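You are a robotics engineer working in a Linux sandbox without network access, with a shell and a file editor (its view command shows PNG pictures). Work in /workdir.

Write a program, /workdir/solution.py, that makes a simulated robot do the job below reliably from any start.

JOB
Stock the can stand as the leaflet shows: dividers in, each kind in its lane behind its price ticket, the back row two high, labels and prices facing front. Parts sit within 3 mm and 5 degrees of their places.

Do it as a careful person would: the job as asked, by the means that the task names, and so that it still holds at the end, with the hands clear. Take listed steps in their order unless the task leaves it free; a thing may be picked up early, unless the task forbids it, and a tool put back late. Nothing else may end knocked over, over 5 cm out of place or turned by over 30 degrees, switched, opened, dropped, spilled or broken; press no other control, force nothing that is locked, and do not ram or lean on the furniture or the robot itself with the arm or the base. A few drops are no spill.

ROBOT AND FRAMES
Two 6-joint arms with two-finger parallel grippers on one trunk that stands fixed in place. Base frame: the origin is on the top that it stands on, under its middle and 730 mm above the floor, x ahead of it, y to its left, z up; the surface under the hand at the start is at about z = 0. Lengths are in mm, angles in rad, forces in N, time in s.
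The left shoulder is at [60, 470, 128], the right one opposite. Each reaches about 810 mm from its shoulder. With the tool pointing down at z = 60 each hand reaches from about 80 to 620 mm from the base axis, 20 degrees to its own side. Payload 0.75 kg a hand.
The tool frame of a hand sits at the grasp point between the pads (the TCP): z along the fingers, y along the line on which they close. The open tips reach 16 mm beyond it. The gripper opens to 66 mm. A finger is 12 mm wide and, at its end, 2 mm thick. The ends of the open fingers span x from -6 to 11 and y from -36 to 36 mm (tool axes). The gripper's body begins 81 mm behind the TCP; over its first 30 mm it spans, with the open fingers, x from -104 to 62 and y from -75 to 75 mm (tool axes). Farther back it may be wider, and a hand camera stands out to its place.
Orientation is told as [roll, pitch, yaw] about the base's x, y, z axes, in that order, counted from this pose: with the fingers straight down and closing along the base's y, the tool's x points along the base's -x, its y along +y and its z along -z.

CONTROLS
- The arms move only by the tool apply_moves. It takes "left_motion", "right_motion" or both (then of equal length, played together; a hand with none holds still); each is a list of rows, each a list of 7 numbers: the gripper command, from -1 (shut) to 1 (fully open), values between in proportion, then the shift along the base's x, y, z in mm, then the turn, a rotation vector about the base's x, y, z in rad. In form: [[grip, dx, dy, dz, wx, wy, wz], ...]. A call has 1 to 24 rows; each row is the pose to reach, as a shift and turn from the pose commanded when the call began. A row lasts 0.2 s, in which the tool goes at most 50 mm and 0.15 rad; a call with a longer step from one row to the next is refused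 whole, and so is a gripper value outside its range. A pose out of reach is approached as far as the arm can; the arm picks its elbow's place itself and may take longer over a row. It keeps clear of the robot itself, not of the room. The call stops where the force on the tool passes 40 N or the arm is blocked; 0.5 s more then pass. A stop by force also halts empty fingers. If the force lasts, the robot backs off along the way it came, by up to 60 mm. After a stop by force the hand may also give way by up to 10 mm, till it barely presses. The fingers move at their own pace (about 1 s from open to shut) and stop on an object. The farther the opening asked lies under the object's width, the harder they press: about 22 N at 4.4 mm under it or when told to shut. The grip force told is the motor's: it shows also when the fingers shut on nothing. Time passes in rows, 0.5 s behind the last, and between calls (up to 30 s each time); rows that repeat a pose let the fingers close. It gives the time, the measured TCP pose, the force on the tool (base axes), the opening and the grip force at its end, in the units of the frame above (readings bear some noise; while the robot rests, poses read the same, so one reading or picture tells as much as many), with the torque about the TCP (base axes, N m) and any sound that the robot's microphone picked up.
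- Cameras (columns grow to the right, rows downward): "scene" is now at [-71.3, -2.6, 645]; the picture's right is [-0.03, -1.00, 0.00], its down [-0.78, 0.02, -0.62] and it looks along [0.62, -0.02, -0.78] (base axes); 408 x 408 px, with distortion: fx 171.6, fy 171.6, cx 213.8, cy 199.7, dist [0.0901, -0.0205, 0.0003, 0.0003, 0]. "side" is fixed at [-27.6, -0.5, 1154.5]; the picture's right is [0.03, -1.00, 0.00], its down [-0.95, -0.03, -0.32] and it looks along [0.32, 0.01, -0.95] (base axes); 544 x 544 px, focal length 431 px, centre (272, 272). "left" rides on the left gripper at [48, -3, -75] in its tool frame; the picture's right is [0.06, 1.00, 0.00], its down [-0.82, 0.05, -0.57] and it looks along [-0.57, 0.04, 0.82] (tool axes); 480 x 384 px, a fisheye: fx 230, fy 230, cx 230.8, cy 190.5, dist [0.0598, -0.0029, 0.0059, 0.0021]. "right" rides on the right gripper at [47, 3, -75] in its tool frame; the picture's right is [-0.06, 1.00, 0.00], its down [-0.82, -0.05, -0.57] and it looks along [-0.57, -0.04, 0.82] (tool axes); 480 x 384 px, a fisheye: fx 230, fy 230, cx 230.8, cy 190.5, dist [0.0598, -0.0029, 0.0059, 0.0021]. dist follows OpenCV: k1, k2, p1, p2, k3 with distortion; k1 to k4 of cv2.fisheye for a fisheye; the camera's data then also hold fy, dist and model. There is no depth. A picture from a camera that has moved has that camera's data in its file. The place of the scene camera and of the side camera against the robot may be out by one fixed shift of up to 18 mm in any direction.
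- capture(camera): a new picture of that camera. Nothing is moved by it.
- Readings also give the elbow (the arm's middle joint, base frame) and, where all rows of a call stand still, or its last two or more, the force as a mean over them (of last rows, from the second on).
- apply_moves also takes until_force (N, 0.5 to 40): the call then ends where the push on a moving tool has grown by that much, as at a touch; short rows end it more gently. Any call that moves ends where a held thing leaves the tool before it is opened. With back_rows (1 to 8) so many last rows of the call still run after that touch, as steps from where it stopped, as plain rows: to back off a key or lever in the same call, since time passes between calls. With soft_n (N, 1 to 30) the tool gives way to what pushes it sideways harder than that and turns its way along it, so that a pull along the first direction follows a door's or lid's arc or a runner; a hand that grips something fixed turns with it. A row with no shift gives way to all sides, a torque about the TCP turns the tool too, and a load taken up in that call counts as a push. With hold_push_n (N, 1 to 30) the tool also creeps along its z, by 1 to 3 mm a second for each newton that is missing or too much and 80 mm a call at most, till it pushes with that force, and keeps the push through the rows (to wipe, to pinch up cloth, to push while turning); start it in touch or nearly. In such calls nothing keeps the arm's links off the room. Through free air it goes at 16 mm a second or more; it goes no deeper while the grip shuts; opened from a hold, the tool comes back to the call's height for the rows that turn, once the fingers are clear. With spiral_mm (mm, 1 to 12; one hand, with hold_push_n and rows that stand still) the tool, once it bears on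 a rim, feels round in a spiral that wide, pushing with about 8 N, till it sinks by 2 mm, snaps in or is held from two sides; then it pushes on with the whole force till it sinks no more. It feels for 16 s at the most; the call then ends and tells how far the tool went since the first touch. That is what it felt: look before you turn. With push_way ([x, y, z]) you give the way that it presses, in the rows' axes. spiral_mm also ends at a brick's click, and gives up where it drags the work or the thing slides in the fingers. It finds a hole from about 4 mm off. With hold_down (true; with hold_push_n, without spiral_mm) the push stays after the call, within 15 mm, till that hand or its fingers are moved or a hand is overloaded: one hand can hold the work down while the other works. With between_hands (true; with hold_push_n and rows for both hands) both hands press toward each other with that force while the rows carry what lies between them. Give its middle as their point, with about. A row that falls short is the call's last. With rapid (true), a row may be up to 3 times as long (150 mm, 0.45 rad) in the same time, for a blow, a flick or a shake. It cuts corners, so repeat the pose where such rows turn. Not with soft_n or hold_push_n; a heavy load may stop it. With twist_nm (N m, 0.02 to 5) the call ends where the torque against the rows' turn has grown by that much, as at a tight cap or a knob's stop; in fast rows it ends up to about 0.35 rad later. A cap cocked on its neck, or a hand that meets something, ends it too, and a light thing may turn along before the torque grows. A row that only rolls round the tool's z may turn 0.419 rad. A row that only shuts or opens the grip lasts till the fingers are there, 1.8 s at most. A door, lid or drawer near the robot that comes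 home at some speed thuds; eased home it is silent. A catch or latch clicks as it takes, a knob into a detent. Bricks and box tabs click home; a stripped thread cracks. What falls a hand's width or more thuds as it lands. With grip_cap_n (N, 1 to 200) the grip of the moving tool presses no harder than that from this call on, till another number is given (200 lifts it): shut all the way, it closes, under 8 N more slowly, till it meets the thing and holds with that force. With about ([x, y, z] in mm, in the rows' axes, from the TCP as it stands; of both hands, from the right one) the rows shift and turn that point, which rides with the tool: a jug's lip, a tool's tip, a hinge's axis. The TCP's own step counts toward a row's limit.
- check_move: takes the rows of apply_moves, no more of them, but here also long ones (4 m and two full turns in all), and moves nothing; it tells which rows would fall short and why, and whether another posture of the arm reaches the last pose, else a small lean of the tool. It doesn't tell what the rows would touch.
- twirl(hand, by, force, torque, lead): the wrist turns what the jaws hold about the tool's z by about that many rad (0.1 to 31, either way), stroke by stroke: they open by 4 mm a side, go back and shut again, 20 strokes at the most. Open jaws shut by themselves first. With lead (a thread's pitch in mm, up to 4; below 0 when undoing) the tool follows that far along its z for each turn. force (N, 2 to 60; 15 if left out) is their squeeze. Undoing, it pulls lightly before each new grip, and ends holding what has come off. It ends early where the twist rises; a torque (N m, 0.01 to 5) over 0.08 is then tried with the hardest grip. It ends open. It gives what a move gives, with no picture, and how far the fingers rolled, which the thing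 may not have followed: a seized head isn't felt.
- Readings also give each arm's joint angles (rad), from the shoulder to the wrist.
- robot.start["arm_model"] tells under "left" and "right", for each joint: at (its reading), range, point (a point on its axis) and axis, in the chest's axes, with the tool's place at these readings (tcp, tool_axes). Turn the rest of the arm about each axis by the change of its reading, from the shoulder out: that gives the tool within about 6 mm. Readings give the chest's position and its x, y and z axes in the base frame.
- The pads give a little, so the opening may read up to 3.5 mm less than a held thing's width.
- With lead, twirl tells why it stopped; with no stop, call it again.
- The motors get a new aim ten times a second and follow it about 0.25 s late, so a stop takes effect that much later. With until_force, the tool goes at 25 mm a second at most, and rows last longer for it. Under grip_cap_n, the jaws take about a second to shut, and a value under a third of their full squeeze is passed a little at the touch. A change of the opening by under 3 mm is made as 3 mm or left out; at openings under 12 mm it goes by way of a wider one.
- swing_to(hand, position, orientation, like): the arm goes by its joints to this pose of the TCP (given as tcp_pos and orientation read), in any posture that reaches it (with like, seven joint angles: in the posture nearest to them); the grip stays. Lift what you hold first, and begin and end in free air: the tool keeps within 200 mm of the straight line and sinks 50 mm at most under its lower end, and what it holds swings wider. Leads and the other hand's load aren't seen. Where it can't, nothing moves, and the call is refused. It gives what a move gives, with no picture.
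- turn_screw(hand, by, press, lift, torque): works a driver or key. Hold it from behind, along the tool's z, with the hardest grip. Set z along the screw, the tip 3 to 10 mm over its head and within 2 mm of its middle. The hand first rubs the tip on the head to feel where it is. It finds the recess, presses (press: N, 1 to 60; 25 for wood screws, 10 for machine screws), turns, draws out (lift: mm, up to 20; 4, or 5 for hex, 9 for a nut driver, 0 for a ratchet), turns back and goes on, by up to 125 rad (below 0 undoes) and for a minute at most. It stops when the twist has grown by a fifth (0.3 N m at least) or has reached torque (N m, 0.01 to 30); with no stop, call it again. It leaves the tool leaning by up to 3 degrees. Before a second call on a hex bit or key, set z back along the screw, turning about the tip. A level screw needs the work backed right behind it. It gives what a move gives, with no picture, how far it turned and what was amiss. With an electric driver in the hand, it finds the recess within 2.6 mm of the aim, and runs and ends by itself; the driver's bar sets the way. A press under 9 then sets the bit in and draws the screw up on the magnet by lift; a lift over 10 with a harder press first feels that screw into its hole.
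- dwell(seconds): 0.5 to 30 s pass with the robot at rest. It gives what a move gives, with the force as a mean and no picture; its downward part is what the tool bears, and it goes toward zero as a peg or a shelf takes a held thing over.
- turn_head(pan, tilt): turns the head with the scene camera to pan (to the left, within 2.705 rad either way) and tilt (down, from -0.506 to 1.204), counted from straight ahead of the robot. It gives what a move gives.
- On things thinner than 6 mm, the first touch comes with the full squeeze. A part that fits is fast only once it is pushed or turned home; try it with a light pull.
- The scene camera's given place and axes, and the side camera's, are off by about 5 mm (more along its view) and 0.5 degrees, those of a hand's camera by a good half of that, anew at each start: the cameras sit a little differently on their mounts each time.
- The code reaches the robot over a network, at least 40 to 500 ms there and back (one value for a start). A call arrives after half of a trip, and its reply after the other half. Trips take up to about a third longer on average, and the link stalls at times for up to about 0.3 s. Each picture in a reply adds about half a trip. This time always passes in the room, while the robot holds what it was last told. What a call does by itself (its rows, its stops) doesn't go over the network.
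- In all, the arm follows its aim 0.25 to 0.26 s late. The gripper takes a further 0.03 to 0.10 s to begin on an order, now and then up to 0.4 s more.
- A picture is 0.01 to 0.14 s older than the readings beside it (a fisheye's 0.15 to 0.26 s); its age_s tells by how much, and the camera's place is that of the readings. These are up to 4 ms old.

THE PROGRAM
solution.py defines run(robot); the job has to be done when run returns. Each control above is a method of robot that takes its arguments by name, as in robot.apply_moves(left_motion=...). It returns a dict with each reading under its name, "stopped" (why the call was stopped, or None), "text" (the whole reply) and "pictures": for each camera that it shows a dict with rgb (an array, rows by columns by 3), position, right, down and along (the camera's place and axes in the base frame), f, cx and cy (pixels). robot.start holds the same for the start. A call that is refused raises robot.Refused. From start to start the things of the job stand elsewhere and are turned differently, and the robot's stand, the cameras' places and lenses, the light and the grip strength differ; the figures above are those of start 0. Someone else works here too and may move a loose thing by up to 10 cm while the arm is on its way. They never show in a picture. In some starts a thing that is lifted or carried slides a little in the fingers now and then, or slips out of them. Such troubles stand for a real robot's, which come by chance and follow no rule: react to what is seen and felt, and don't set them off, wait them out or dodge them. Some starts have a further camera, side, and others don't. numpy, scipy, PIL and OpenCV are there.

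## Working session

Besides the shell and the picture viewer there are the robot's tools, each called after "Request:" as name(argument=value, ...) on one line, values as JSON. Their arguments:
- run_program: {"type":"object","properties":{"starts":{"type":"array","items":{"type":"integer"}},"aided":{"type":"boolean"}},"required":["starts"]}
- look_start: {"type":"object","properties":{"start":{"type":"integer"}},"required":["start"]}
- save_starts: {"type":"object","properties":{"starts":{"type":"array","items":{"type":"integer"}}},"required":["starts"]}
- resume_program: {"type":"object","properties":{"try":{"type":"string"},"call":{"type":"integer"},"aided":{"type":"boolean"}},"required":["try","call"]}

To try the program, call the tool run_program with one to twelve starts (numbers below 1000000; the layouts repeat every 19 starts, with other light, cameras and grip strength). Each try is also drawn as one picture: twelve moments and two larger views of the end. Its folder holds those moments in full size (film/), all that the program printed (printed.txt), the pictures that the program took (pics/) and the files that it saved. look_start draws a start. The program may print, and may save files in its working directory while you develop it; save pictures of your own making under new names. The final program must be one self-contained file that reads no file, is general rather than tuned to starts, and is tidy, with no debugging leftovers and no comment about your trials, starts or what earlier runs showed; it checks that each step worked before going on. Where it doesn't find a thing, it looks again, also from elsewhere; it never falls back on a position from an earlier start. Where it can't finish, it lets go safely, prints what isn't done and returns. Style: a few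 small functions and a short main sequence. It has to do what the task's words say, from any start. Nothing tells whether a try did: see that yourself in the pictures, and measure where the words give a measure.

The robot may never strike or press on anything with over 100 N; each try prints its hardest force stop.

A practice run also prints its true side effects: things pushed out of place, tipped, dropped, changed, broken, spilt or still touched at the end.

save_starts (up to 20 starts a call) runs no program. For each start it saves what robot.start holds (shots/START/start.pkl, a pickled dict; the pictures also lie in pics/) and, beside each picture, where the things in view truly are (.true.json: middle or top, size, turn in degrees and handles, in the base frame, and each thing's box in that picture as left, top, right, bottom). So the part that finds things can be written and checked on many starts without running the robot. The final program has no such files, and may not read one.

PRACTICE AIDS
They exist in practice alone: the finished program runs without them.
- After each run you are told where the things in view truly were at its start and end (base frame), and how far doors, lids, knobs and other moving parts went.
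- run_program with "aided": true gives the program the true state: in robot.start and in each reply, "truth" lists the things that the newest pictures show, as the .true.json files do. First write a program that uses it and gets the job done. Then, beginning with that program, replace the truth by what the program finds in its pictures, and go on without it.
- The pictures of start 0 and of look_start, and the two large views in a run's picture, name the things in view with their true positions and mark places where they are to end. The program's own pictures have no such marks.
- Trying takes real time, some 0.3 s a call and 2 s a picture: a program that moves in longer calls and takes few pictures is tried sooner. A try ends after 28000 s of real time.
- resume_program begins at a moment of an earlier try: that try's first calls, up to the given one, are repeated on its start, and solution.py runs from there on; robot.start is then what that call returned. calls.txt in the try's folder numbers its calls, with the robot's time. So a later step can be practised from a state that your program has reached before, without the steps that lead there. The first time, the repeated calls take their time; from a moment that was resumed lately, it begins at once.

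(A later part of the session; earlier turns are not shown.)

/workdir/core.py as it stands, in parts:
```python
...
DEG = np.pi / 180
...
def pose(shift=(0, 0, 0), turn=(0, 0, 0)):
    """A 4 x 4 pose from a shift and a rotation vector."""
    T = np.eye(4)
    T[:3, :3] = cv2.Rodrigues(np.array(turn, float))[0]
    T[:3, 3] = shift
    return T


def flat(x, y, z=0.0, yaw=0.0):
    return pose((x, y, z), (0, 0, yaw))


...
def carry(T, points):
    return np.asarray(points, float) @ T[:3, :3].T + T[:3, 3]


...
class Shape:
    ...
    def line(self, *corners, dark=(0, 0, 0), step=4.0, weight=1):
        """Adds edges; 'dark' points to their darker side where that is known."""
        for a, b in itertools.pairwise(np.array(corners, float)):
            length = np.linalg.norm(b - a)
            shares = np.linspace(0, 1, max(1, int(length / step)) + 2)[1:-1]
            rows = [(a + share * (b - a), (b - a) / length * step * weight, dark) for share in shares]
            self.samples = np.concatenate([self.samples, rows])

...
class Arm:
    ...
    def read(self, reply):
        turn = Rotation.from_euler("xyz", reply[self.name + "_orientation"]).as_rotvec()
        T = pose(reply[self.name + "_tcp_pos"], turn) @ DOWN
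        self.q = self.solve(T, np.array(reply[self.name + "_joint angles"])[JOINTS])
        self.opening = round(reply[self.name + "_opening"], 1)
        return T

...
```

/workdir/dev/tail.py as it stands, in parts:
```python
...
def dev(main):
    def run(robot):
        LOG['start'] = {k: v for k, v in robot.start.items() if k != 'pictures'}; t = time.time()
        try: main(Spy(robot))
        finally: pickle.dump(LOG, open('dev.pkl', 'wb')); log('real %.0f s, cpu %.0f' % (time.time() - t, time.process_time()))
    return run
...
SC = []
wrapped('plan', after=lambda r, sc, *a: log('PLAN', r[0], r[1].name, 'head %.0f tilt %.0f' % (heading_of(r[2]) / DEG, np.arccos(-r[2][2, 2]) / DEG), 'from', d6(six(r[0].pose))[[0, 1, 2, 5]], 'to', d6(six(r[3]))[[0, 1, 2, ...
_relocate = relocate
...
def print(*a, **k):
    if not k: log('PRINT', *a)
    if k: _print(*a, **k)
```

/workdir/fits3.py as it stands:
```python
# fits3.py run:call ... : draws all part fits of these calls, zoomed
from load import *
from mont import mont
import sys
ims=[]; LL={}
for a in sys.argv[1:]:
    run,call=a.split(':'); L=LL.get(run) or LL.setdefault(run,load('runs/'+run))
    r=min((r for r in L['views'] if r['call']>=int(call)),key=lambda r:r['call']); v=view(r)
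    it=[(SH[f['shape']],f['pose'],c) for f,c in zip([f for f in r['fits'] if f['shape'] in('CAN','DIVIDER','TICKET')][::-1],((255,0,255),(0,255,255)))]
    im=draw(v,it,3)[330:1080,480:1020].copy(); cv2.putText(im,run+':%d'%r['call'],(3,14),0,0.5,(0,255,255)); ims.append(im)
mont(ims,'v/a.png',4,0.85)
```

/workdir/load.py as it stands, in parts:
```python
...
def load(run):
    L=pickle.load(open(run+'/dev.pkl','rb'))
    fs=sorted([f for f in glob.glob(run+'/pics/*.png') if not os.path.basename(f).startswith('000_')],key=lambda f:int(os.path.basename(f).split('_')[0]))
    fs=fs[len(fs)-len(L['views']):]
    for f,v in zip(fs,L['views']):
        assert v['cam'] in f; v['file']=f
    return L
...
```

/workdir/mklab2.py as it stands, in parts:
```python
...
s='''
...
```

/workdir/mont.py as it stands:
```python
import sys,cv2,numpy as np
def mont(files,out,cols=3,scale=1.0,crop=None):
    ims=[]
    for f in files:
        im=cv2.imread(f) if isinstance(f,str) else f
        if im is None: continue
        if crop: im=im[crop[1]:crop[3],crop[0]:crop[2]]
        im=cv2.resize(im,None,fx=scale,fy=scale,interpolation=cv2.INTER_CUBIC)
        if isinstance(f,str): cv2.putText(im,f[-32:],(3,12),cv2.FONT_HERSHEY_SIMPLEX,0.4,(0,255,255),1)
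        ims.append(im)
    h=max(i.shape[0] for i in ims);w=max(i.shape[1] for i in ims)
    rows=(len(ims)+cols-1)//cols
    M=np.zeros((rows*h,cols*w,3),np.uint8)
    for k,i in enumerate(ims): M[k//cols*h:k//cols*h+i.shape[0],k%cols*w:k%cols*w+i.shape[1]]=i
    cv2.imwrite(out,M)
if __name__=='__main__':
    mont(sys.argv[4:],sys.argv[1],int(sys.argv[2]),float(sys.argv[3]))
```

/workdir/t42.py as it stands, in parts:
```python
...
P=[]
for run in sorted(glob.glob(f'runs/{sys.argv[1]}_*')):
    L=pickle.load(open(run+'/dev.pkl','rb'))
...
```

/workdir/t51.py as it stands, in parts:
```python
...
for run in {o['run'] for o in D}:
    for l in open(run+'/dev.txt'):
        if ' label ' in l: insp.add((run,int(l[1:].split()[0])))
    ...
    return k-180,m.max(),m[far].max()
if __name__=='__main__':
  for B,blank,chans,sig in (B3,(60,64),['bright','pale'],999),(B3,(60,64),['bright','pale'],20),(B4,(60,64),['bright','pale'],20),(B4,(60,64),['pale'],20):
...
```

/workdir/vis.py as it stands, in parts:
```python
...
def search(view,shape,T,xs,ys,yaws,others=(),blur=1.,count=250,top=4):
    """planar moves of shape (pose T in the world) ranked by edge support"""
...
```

View /workdir/v/a.png

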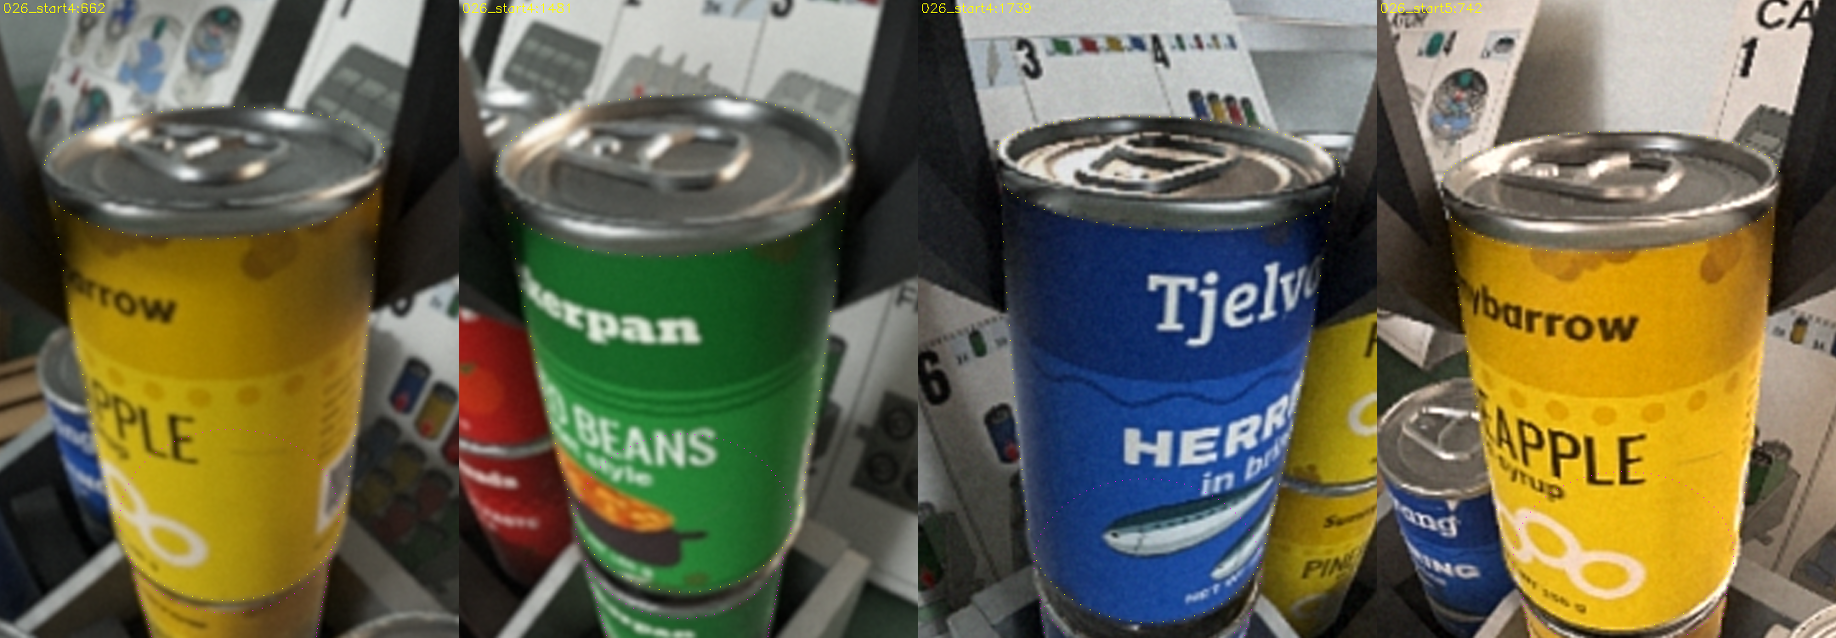

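```bash
cd /workdir && cat > dabs.py <<'E'
from load import *
import re,sys
def vec(s): return np.array([float(x) for x in s.split()])
def dabs(run):
    out=[]; lines=open(run+'/dev.txt').read().split('\n'); cur=None
    for i,l in enumerate(lines):
        if 'PLAN' in l: head=float(re.search(r'head (\S+)',l)[1]); tilt=float(re.search(r'tilt (\S+)',l)[1]); who=l.split()[3]+' '+l.split()[5]
        if ' hold sup' in l: hold=vec(re.search(r'pose \[([^\]]*)',l)[1]); ht=re.search(r'TRUE \[([^\]]*)',l); ht=vec(ht[1]) if ht else None
        if 'glimpse' in l:
            lt=re.search(r'TRUE \[([^\]]*)',l); cur=dict(low=vec(re.search(r'pose \[([^\]]*)',l)[1]),hold=hold,ht=ht,lt=vec(lt[1]) if lt else None,who=who,head=head,tilt=tilt,call=int(l[1:].split()[0]),sup=float(re.search(r'sup (\S+)',l)[1]),amt=float(re.search(r'amt (\S+)',l)[1]),n=0)
        if cur and ('  dip' in l or 'nudge' in l):
            cur['n']+=1
            if '  dip' in l and float(l.split()[3])>5.5:
                nxt=lines[i+1]
                if 'nudge' not in nxt and not('  dip' in nxt and float(nxt.split()[3])>-8):
                    did=vec(re.search(r'did \[([^\]]*)',l)[1]); at=vec(re.search(r'at \[([^\]]*)',l)[1]); cur['at']=at; cur['from']=at-did
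                    cur['ok']=any('NEST' in x and 'True' in x for x in lines[i+1:i+4]); out.append(cur); cur=None
    return out
if __name__=='__main__':
    ims=[]
    for run in sorted(glob.glob(f'runs/{sys.argv[1]}_*')):
        D=dabs(run)
        for who in dict.fromkeys(d['who'] for d in D):
            g=[d for d in D if d['who']==who]; R=flat(0,0,0,-g[0]['head']*DEG)[:2,:2]
            e=np.array([R@((carry(pose(d['hold'][:3],d['hold'][3:]*DEG),(0,0,44))-d['low'][:3])[:2]-(d['ht']-d['lt'])[:2]) for d in g if d['ht'] is not None and d['lt'] is not None]+[[0,0]])
            ze=[d['hold'][2]+44-d['ht'][2] for d in g if d['ht'] is not None]
            print(run[-7:],who.ljust(12),'n',len(g),'ok',sum(d['ok'] for d in g),'head %.0f tilt %.0f'%(g[0]['head'],g[0]['tilt']),'vis err',e[:-1].mean(0) if len(e)>1 else '',e[:-1].std(0) if len(e)>1 else '','zerr %.1f'%np.mean(ze or [0]),'hover z %.1f+-%.1f'%(np.mean([d['hold'][2] for d in g])-141,np.std([d['hold'][2] for d in g])),'amt %.0f moves %.1f'%(np.mean([d['amt'] for d in g]),np.mean([d['n'] for d in g])))
            if len(g)>11:
                im=np.full((300,300,3),255,np.uint8)
                for r in 1,2,3: cv2.circle(im,(150,150),r*45,(200,200,200))
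                for d in g:
                    a,b=[R@(d[k]-d['low'])[:2] for k in('from','at')]; P=lambda p:(int(150-p[1]*45),int(150-p[0]*45)); c=(0,160,0) if d['ok'] else (0,160,255) if d['at'][2]<140.6 else (0,0,220)
                    cv2.line(im,P(a),P(b),c); cv2.circle(im,P(b),3,c,-1)
                cv2.putText(im,run[-7:]+' '+who,(3,14),0,.45,(0,0,0)); ims.append(im)
    from mont import mont
    if ims: mont(ims,'v/a.png',4)
E
python3 dabs.py 026 2>&1 | grep -v Warn
```

```text
_start0 yellow right n 3 ok 1 head 45 tilt 35 vis err   zerr 0.0 hover z 7.3+-0.8 amt 41 moves 6.3
_start0 yellow left  n 9 ok 6 head -45 tilt 35 vis err   zerr 0.0 hover z 9.4+-1.6 amt 36 moves 5.4
_start0 red right    n 2 ok 1 head 60 tilt 28 vis err   zerr 0.4 hover z 7.9+-0.1 amt 42 moves 3.5
_start1 yellow right n 1 ok 1 head 45 tilt 35 vis err   zerr 0.0 hover z 8.8+-0.0 amt 41 moves 8.0
_start1 yellow left  n 87 ok 11 head -45 tilt 35 vis err   zerr 0.0 hover z 8.6+-1.8 amt 32 moves 4.6
_start1 red right    n 1 ok 1 head 60 tilt 28 vis err   zerr 0.2 hover z 9.2+-0.0 amt 43 moves 6.0
_start1 green right  n 1 ok 1 head 45 tilt 28 vis err   zerr 0.0 hover z 5.5+-0.0 amt 36 moves 6.0
_start1 blue left    n 1 ok 1 head -30 tilt 20 vis err [ 0.9 -1. ] [0. 0.] zerr 0.2 hover z 8.2+-0.0 amt 47 moves 3.0
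_start4 yellow right n 89 ok 1 head 60 tilt 28 vis err [0.9 1.2] [0.6 0.4] zerr 1.2 hover z 6.9+-2.2 amt 34 moves 4.2
_start4 red right    n 4 ok 1 head 60 tilt 28 vis err   zerr 1.6 hover z 7.6+-0.8 amt 42 moves 3.8
_start4 green right  n 32 ok 1 head 45 tilt 28 vis err   zerr 2.0 hover z 7.0+-1.4 amt 28 moves 3.6
_start4 blue left    n 39 ok 1 head -45 tilt 35 vis err [ 0.2 -0.6] [0.5 0.6] zerr 1.2 hover z 5.8+-1.9 amt 34 moves 3.5
_start5 yellow right n 295 ok 33 head 45 tilt 28 vis err   zerr 0.0 hover z 7.4+-2.1 amt 35 moves 3.6
_start6 yellow right n 4 ok 1 head 0 tilt 28 vis err [-0.1 -0.5] [0.2 0.3] zerr 0.0 hover z 4.8+-0.3 amt 38 moves 4.8
_start6 red right    n 1 ok 1 head 60 tilt 28 vis err   zerr 1.0 hover z 4.0+-0.0 amt 37 moves 5.0
_start6 green right  n 1 ok 1 head 30 tilt 28 vis err   zerr 0.8 hover z 7.8+-0.0 amt 47 moves 4.0
_start6 blue left    n 70 ok 1 head -45 tilt 35 vis err [ 0.3 -0.4] [0.4 0.4] zerr 0.7 hover z 5.8+-2.6 amt 26 moves 4.3
_start7 yellow right n 1 ok 1 head 45 tilt 28 vis err [0.  0.6] [0. 0.] zerr 0.0 hover z 12.0+-0.0 amt 40 moves 4.0
_start8 yellow right n 1 ok 1 head 45 tilt 35 vis err   zerr 0.0 hover z 2.4+-0.0 amt 35 moves 2.0
_start8 yellow left  n 69 ok 12 head -45 tilt 35 vis err   zerr 0.0 hover z 8.2+-2.1 amt 36 moves 4.9
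_start8 red right    n 1 ok 1 head 60 tilt 28 vis err   zerr 1.4 hover z 8.4+-0.0 amt 34 moves 8.0
_start8 green right  n 4 ok 1 head 45 tilt 28 vis err   zerr 0.0 hover z 7.9+-2.5 amt 34 moves 3.5
_start8 blue left    n 3 ok 1 head -45 tilt 28 vis err [ 0.1 -0.2] [0.5 0.2] zerr 0.5 hover z 8.5+-1.5 amt 38 moves 3.0
```

View /workdir/v/a.png

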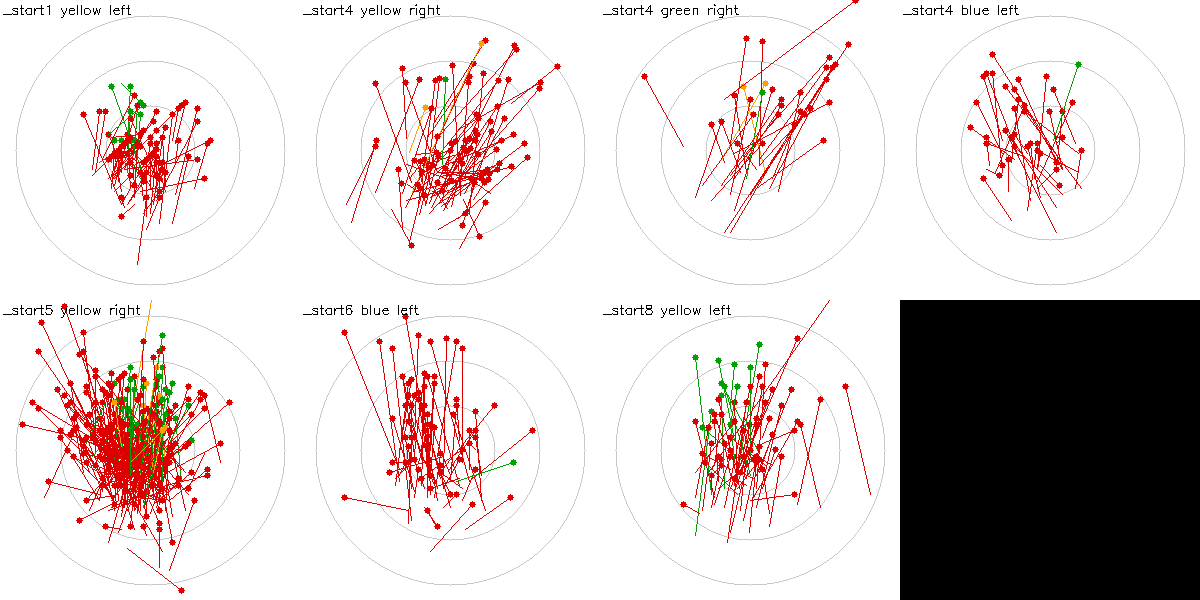

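```bash
cd /workdir && for s in 0 1 5 8; do echo "# $s"; grep -A9 "NEST yellow can True" runs/026_start$s/dev.txt | grep -E "NEST|sight|label" | sed -E 's/ +/ /g; s/\[ /[/g; s/ [0-9]+s\]/]/; s/step \[[^]]*\]//' | head -7 | cut -c1-150; done; echo; grep -E "PLAN yellow|yellow can True|label|NEST yellow" runs/026_start6/dev.txt | sed -E 's/ +/ /g; s/\[ /[/g; s/ [0-9]+s\]/]/; s/step \[[^]]*\]//' | awk -F'[][]' '$2>540 && $2<680' | cut -c1-150
```

```text
# 0
[646] NEST yellow can True [1.1 0. 1.5 -0.6 0.6 0. ]
[651] sight yellow can True sup 0.63 amt 75 tint [70 72] pose [134.4 36.1 136.7 0.5 -0.5 0. ]  
[651] label 0 match 0.81
[671] NEST yellow can True [1. -0.5 1.5 1.1 0.3 0.3]
[676] sight yellow can True sup 0.76 amt 76 tint [61 72] pose [133.4 31.4 136.5 -0.2 0.2 0.3]  
[676] label -2 match 0.73
[696] NEST yellow can True [0.5 -0.8 1.5 0.8 0.2 -0. ]
# 1
[519] NEST yellow can True [-0. 0.3 1.8 -0.7 0.4 -0.1]
[524] sight yellow can True sup 0.74 amt 77 tint [70 72] pose [133.9 36.6 137.1 0.4 -0.9 -0.1]  
[524] label 0 match 0.85
[559] NEST yellow can True [-0.5 0. 2.1 0.7 0.2 0.1]
[564] sight yellow can True sup 0.77 amt 77 tint [64 72] pose [132.1 31.6 136.5 -0.2 -0. 0.1]  
[564] label -2 match 0.71
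[599] NEST yellow can True [-0.6 0.3 1.7 1.2 0.2 -0. ]
# 5
[697] NEST yellow can True [-0.3 1.2 1.9 -0.6 0.7 -0.2]
[702] sight yellow can True sup 0.73 amt 75 tint [66 72] pose [133.2 36.5 137.1 0.2 -0.8 -0.2]  
[702] label 0 match 0.79
[874] NEST yellow can True [-0.7 1.3 1.9 -0.6 0.4 -0. ]
[879] sight yellow can True sup 0.70 amt 76 tint [68 72] pose [132.7 36.8 137.2 0.2 -0.7 -0. ]  
[879] label -1 match 0.84
[951] NEST yellow can True [-0.6 2.4 2. -0.7 0.5 0.3]
# 8
[525] NEST yellow can True [-0.1 0.4 1.7 -0.6 0.8 -0.1]
[530] sight yellow can True sup 0.69 amt 75 tint [69 72] pose [133.4 36.9 136.8 0.3 -0.6 -0.1]  
[530] label 1 match 0.83
[552] NEST yellow can True [0.6 0.4 1.2 0.5 0.2 0.1]
[557] sight yellow can True sup 0.73 amt 74 tint [60 72] pose [133. 32.7 136.6 -0.3 0.3 0.1]  
[557] label -1 match 0.72
[596] NEST yellow can True [1.1 -0.6 1.3 0.5 0.2 0.1]

[542] label -2 match 0.96
[549] label 1 match 1.05
[562] label 1 match 1.03
[564] label 0 match 1.03
[573] label 0 match 1.10
[590] label 1 match 1.02
[599] PLAN yellow can right head 0 tilt 28 from [256.2 -348.3 5. 110. ] to [131.4 34.1 136.9 0. ]
[601] sight yellow can True sup 0.72 amt 89 tint [69 72] pose [255.3 -346.3 3. -0.1 -0.1 110. ]  TRUE [551. -427. 48.] yaw -6 tilt 0 z 4.0
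[601] label 0 match 0.54
[603] sight yellow can True sup 0.75 amt 119 tint [60 60] pose [255.6 -346.5 4.5 -0.1 -0.1 110. ]  TRUE [551. -427. 48.] yaw -6 tilt 0 z 4.0
[609] label 0 match 0.52
[640] NEST yellow can True [0.5 1.1 0.8 -0.9 0.2 -0.2]
[645] sight yellow can True sup 0.72 amt 74 tint [68 72] pose [133.1 34.9 136.3 0. -0.1 -0.2]  TRUE [427. -45. 181.] yaw 244 tilt 0 z 137.0
[645] label 0 match 0.55
[648] label -1 match 1.01
[657] label 0 match 1.09
[673] label 1 match 1.01
[676] label 0 match 1.07
```

```bash
cd /workdir && python3 fits3.py 026_start6:601 026_start6:609 026_start6:645 026_start5:702
```

```text
(no output)
```

View /workdir/v/a.png

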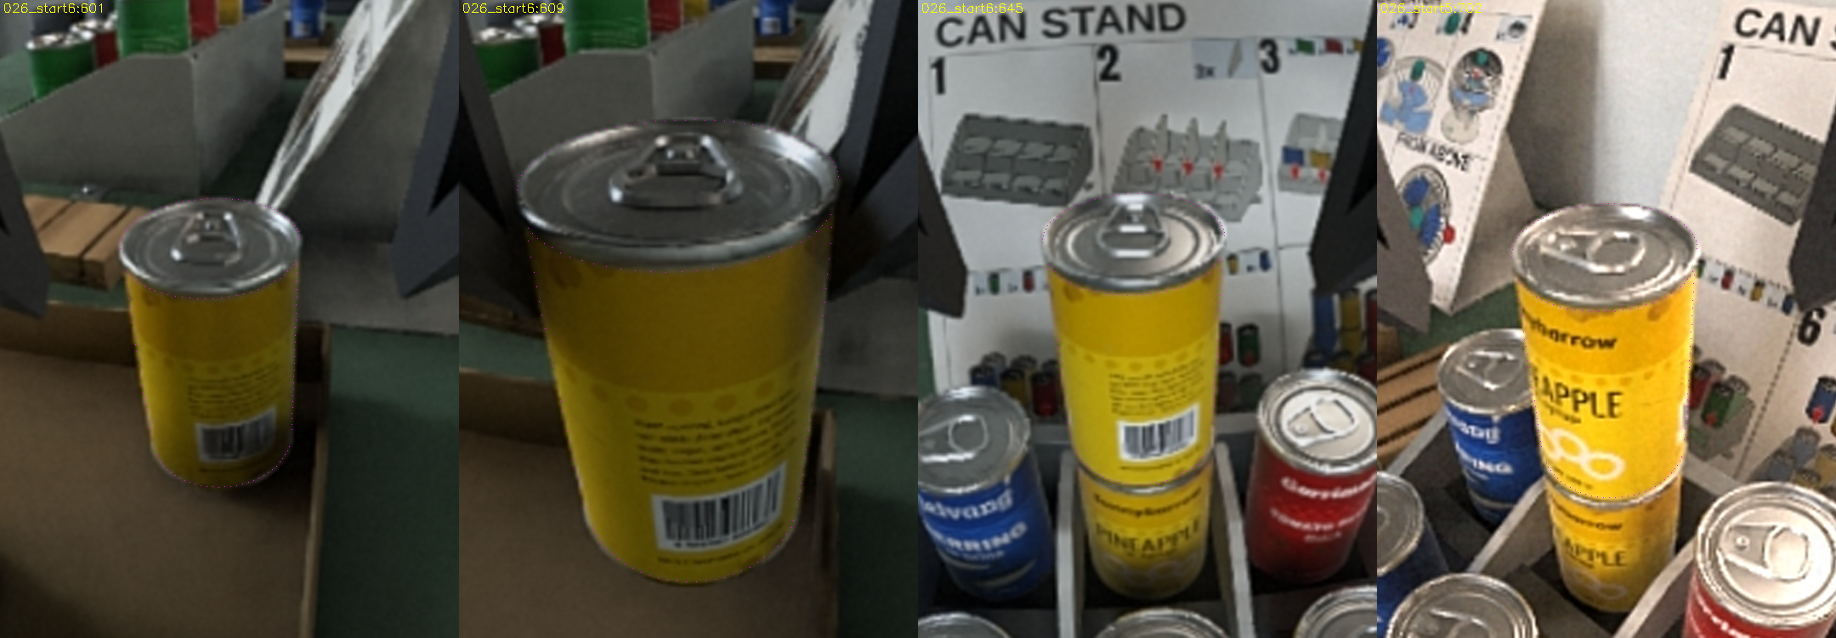

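```bash
cd /workdir && ./lg 026_start7 634 646 look 175; ./lg 026_start0 920 931 look 175; ./lg 026_start0 426 437 look 175; ./lg 026_start5 384 392 look 175; ls runs/026_start7/film | head -20
```

```text
[634] sight red can True sup 0.78 amt 92 tint [65 72] pose [-75.5 81.6 -0.5 0. -0. -30. ] step [0.4 0.7 0.1 0. 0. 0. ] TRUE [220. 1. 44.] yaw -30 tilt 0 z 0.0
[634] label 0 match 1.06
[634] TAKE
[635] glide right [-75.5 81.6 99.5] miss [-0.2 1. 0.4 0.1 0.1 0. ] op 66.0 F [-1.2, -3.7, 1.0]
[636] sight red can True sup 0.77 amt 122 tint [55 60] pose [-76.1 81.3 -0.6 0. -0. -30. ] step [-0.6 -0.3 -0.1 0. -0. -0. ] TRUE [220. 1. 44.] yaw -30 tilt 0 z 0.0
[638] glide right [-76.1 81.3 62.4] miss [0.5 -0.8 -0.8 -0.3 -0.3 0.2] op 62.0 F [-0.2, -5.3, 1.0]
[640] glide right [-76. 80.2 94.3] miss [-1. -0.1 0.9 0.1 0.3 0. ] op 52.2 F [1.4, 3.5, -4.9]
[641] hold sup 0.77 amt 137 op 52.2 step [0.4 0.2 -1.1 -0.3 0.1 0.1] pose [-77.1 79.3 33.9 -0.1 0.3 -30.1] TRUE [219. -1. 78.] yaw -30 tilt 0 z 34.0
[641] label 0 match 1.08
[641] PUT
[642] TEXT ['stopped in row 5 (right hand): the held thing left the tool; the commanded pose is now the measured one']
[642] PRINT the red can is not in the right hand
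[642] WITHDRAW
[644] glide right [-7.3 5.1 198.1] miss [-0.4 -1.2 -3.4 -0.5 0.2 -0.2] op 10.0 F [2.7, 4.9, -0.2]
[645] glide right [-50.7 -281.4 260. ] miss [-0.9 0.4 -2.7 -0.1 0. 0.1] op 10.0 F [1.9, 1.3, -1.2]
[646] glide left [-187.6 220. 170. ] miss [1.7 -1.1 -2.2 0.1 0.5 -0.3] op 66.0 F [-1.3, 4.6, -0.5]
[920] glide right [149.1 -350.7 105. ] miss [1.1 0. -0.6 0.2 -0.1 -0.2] op 66.1 F [-2.4, 0.2, 0.3]
[921] sight green can True sup 0.58 amt 124 tint [54 60] pose [149.5 -349.5 4.2 0.9 -0.8 -35. ] step [-0.8 0.5 -0.7 -0. 0. -0. ] 
[923] nudge [-1.7 0.3] did [-1.5 0.3 -0.5 -0.1 0.3 0.4] at [148.9 -350.3 103.5] Fz 0.2
[924] glide right [148.3 -350.2 67.2] miss [-0.7 0.6 -1.4 0. 0.1 0. ] op 61.9 F [-2.9, -1.1, 0.0]
[926] glide right [147.8 -349.7 98.7] miss [0.2 0.4 1.6 0.1 -0.1 -0.2] op 52.1 F [4.3, 0.5, -3.3]
[927] hold sup 0.59 amt 135 op 52.1 step [0.4 -0.4 -0.2 0.2 0.6 -0.1] pose [149.4 -349.8 38.8 0.1 -0.7 -35.1] 
[927] label -1 match 1.06
[927] PUT
[928] TEXT ['stopped in row 6 (right hand): the held thing left the tool; the commanded pose is now the measured one']
[928] PRINT the green can is not in the right hand
[928] WITHDRAW
[930] glide right [87.5 -227.3 174.6] miss [-0.4 0.4 -1.5 0.1 0.4 0.4] op 10.1 F [5.2, 6.0, 2.3]
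[931] glide right [-42. -330.1 260. ] miss [-1.1 -0.4 -3.4 -0.1 0.1 0.1] op 10.1 F [3.1, 2.1, -0.3]
[426] glide left [90.5 336.3 104.4] miss [0.9 1.4 0.3 -0.1 0.2 0. ] op 66.1 F [-2.3, 1.3, 0.7]
[427] sight blue can True sup 0.59 amt 116 tint [48 56] pose [91. 335.3 3.4 -0.1 -0.3 -49. ] step [0.2 -0.9 -1. -0. 0. -0. ] TRUE [387. 305. 48.] yaw -50 tilt 0 z 4.0
[429] glide left [90.7 335.5 66.4] miss [-0.8 -1.7 -0.1 0.1 -0.1 -0. ] op 61.9 F [-5.6, 0.7, 1.6]
[430] nudge [0.7 1.5] did [0.7 2.8 -1. 0.3 0. 0.2] at [90.7 336.6 65.3] Fz 1.4
[432] glide left [90.5 336.3 98.1] miss [-0.4 -0. 0.4 0.2 -0.1 -0.3] op 52.1 F [3.0, -1.2, -5.1]
[433] hold sup 0.64 amt 137 op 52.1 step [0.2 0.1 -0.1 -0. -0.3 0. ] pose [88.7 335.4 37.4 -0.2 -0.2 -49.3] TRUE [385. 305. 81.] yaw -50 tilt 0 z 37.0
[433] label 0 match 1.03
[433] PUT
[434] TEXT ['stopped in row 6 (left hand): the held thing left the tool; the commanded pose is now the measured one']
[434] PRINT the blue can is not in the left hand
[434] WITHDRAW
[436] glide left [49.8 194.8 170. ] miss [-0.3 -0.1 -5.1 0.3 0.5 -0.2] op 10.1 F [3.8, -3.4, -1.0]
[384] sight yellow can True sup 0.75 amt 124 tint [48 60] pose [-5.1 -345.9 4. 0.1 -0.2 45. ] step [0.4 0.3 -0.5 -0. -0. -0. ] 
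[386] glide right [-5.2 -346. 67. ] miss [-1. 0.8 -0.7 0.1 0.2 -0. ] op 61.9 F [-3.8, 2.0, -0.5]
[387] nudge [0.9 -0.6] did [0. -0.9 0.1 -0.2 -0.2 0.3] at [-6.2 -346.2 66.4] Fz -1.2
[389] TEXT ['stopped in row 6 (right hand): the held thing left the tool; the commanded pose is now the measured one']
[389] PRINT the yellow can is not in the right hand
[389] WITHDRAW
[391] glide right [-5.9 -347.5 170. ] miss [0.7 0.4 -2.1 0.2 0.5 -0. ] op 10.1 F [5.7, -1.1, -1.1]
[392] glide right [-47.5 -281.7 260. ] miss [-0.8 1. -1.3 0. -0.1 -0.4] op 10.1 F [-0.2, -1.8, 1.4]
00_0s.png
01_41s.png
02_86s.png
03_169s.png
04_270s.png
05_376s.png
06_586s.png
07_806s.png
08_1000s.png
09_1169s.png
10_1447s.png
11_1630s.png
```

```bash
cd /workdir && cat > tr.py <<'E'
# tr.py run from to name : changes of the true poses
from load import *
import sys
L=pickle.load(open('runs/'+sys.argv[1]+'/dev.pkl','rb')); seen=set()
for r in L['views']:
    for t in r['truth'] or []:
        k=(t['name'],*t['centre'],t['yaw'],t['tilt'])
        if k not in seen and int(sys.argv[2])<=r['call']<=int(sys.argv[3]) and sys.argv[4] in t['name']: print(r['call'],k)
        seen.add(k)
E
python3 tr.py 026_start7 630 700 tomato; python3 tr.py 026_start0 430 1100 herring | tail -8;  python3 tr.py 026_start0 900 1100 beans; python3 -c "
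from mont import mont
import glob
mont([sorted(glob.glob('runs/026_start%d/film/*'%s))[-1] for s in (0,7)],'v/a.png',2,1.3)"
```

```text
631 ('tomato paste can', 220.0, 1.0, 44.0, -120.0, 0)
641 ('tomato paste can', 219.0, -1.0, 78.0, -120.0, 0)
647 ('tomato paste can', 212.0, -6.0, 27.0, -124.0, 90)
481 ('herring can', 386.0, 389.0, 80.0, -141.0, 0)
483 ('herring can', 428.0, 70.0, 166.0, -90.0, 1)
486 ('herring can', 427.0, 72.0, 105.0, -90.0, 1)
495 ('herring can', 427.0, 72.0, 97.0, -90.0, 0)
585 ('herring can', 222.0, 390.0, 81.0, -57.0, 0)
587 ('herring can', 345.0, 73.0, 132.0, -90.0, 1)
591 ('herring can', 349.0, 72.0, 70.0, -90.0, 0)
599 ('herring can', 346.0, 72.0, 62.0, -90.0, 0)
```

View /workdir/runs/026_start0/film.png

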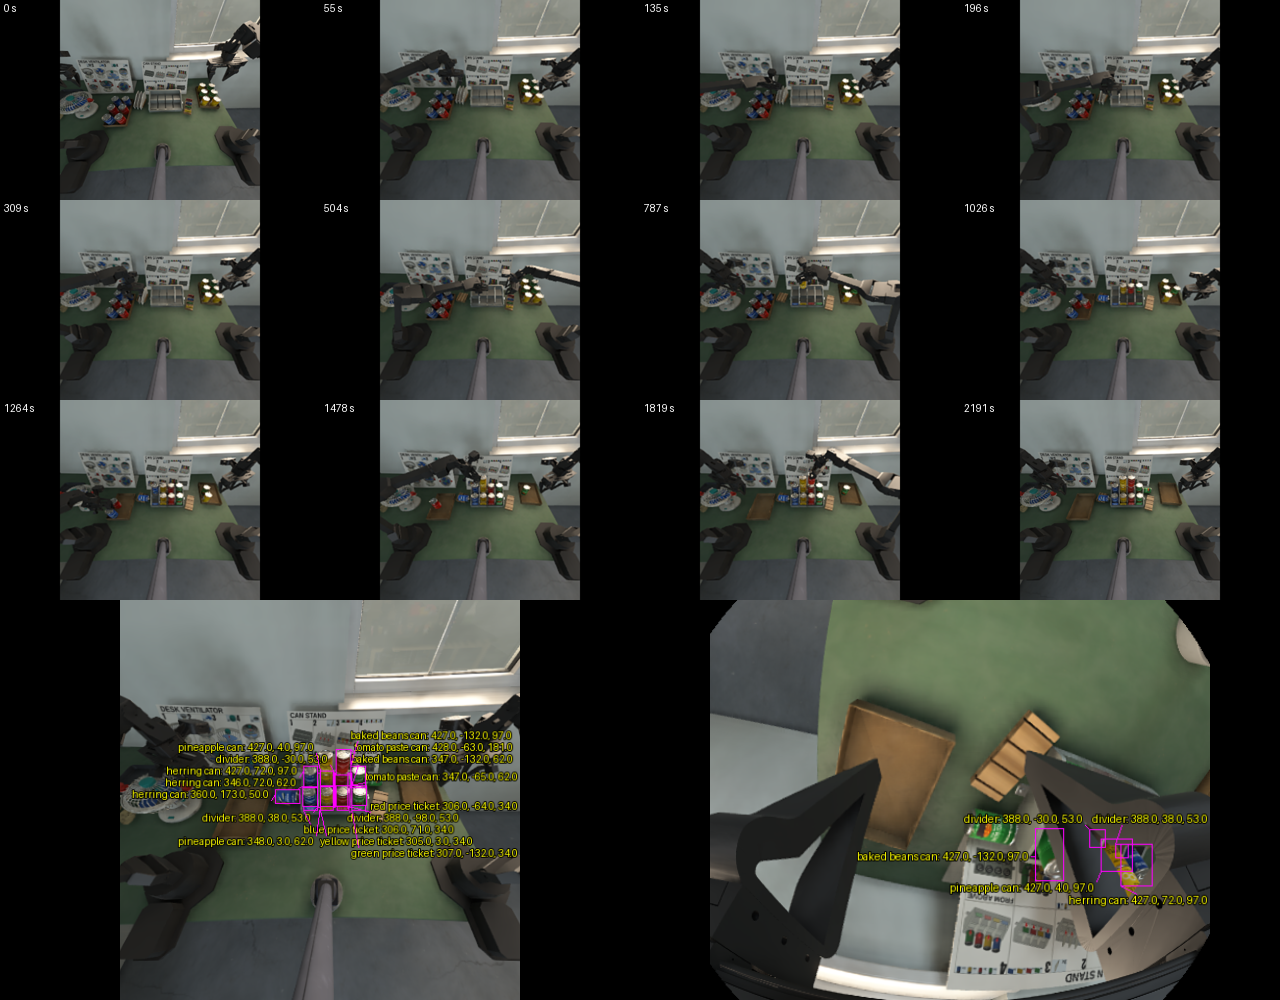

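```bash
cd /workdir; cat > slips.py <<'E'
from load import *
import re
for run in sorted(glob.glob('runs/01[6-9]_*')+glob.glob('runs/02[3-9]_*')+glob.glob('runs/0[3-9]*')):
    try: lines=open(run+'/dev.txt').read().split('\n')
    except: continue
    takes=0; ev=[]
    for i,l in enumerate(lines):
        if l.endswith('TAKE'): takes+=1; t0=i
        if 'PLAN' in l: what=' '.join(l.split()[3:6]); 
        if 'left the tool' in l:
            put=any(x.endswith('PUT') for x in lines[t0:i]); nxt=next((x for x in lines[i:] if 'glide' in x),'')
            ev.append('%s#%d %s %s r%s'%(l[1:].split()[0],takes,what,'carry' if put else 'lift',re.search(r'row (\d+)',l)[1]))
    if ev or takes>12: print(run[5:],takes,ev)
E
python3 slips.py
```

```text
016_start1 3 ['117#3 white divider left lift r5', '117#3 white divider left lift r5', '117#3 white divider left lift r5', '117#3 white divider left lift r5']
016_start14 15 ['505#15 blue can left carry r4', '505#15 blue can left carry r4', '505#15 blue can left carry r4', '505#15 blue can left carry r4']
018_start0 38 ['330#10 blue can left lift r6']
018_start1 31 []
018_start10 30 ['279#8 blue can left lift r5']
018_start11 36 []
018_start14 23 []
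018_start3 28 ['158#4 white divider left lift r5']
018_start4 34 []
018_start5 33 []
018_start6 27 []
018_start7 27 ['664#22 blue can left lift r5']
018_start8 34 []
018_start9 25 ['398#12 red can left carry r4']
019_start1 4 ['204#4 yellow can right lift r7']
026_start0 29 ['126#3 white divider left lift r6', '434#14 blue can left carry r6', '928#29 green can right carry r6']
026_start1 35 []
026_start3 25 []
026_start4 30 []
026_start5 55 ['163#4 white divider right lift r7', '389#11 yellow can right lift r6']
026_start6 31 []
026_start7 22 ['642#22 red can right carry r5']
026_start8 36 []
```

```bash
cd /workdir && cat build.sh && wc -l src/*.py dev/*.py
```

```text
#!/bin/bash
# build.sh [dev main files]: no argument = final program
cd /workdir; cat src/*.py > core.py
if [ $# = 0 ]; then cp core.py solution.py; else cat core.py dev/tail.py "$@" > solution.py; fi
python3 -c "import ast;ast.parse(open('/workdir/solution.py').read())" && python3 -c "import core"
  115 src/10_geometry.py
  201 src/20_shapes.py
  164 src/30_vision.py
  113 src/35_finding.py
   40 src/36_inks.py
   37 src/37_labels.py
  200 src/40_arm.py
  104 src/50_scene.py
  137 src/60_planning.py
  265 src/70_skills.py
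  115 src/80_job.py
   42 dev/base.py
   18 dev/e1.py
   25 dev/e2.py
   14 dev/e3.py
   18 dev/e4.py
   13 dev/e5.py
   12 dev/m1.py
   12 dev/m2.py
   42 dev/m3.py
   12 dev/m4.py
   96 dev/tail.py
 1795 total
```

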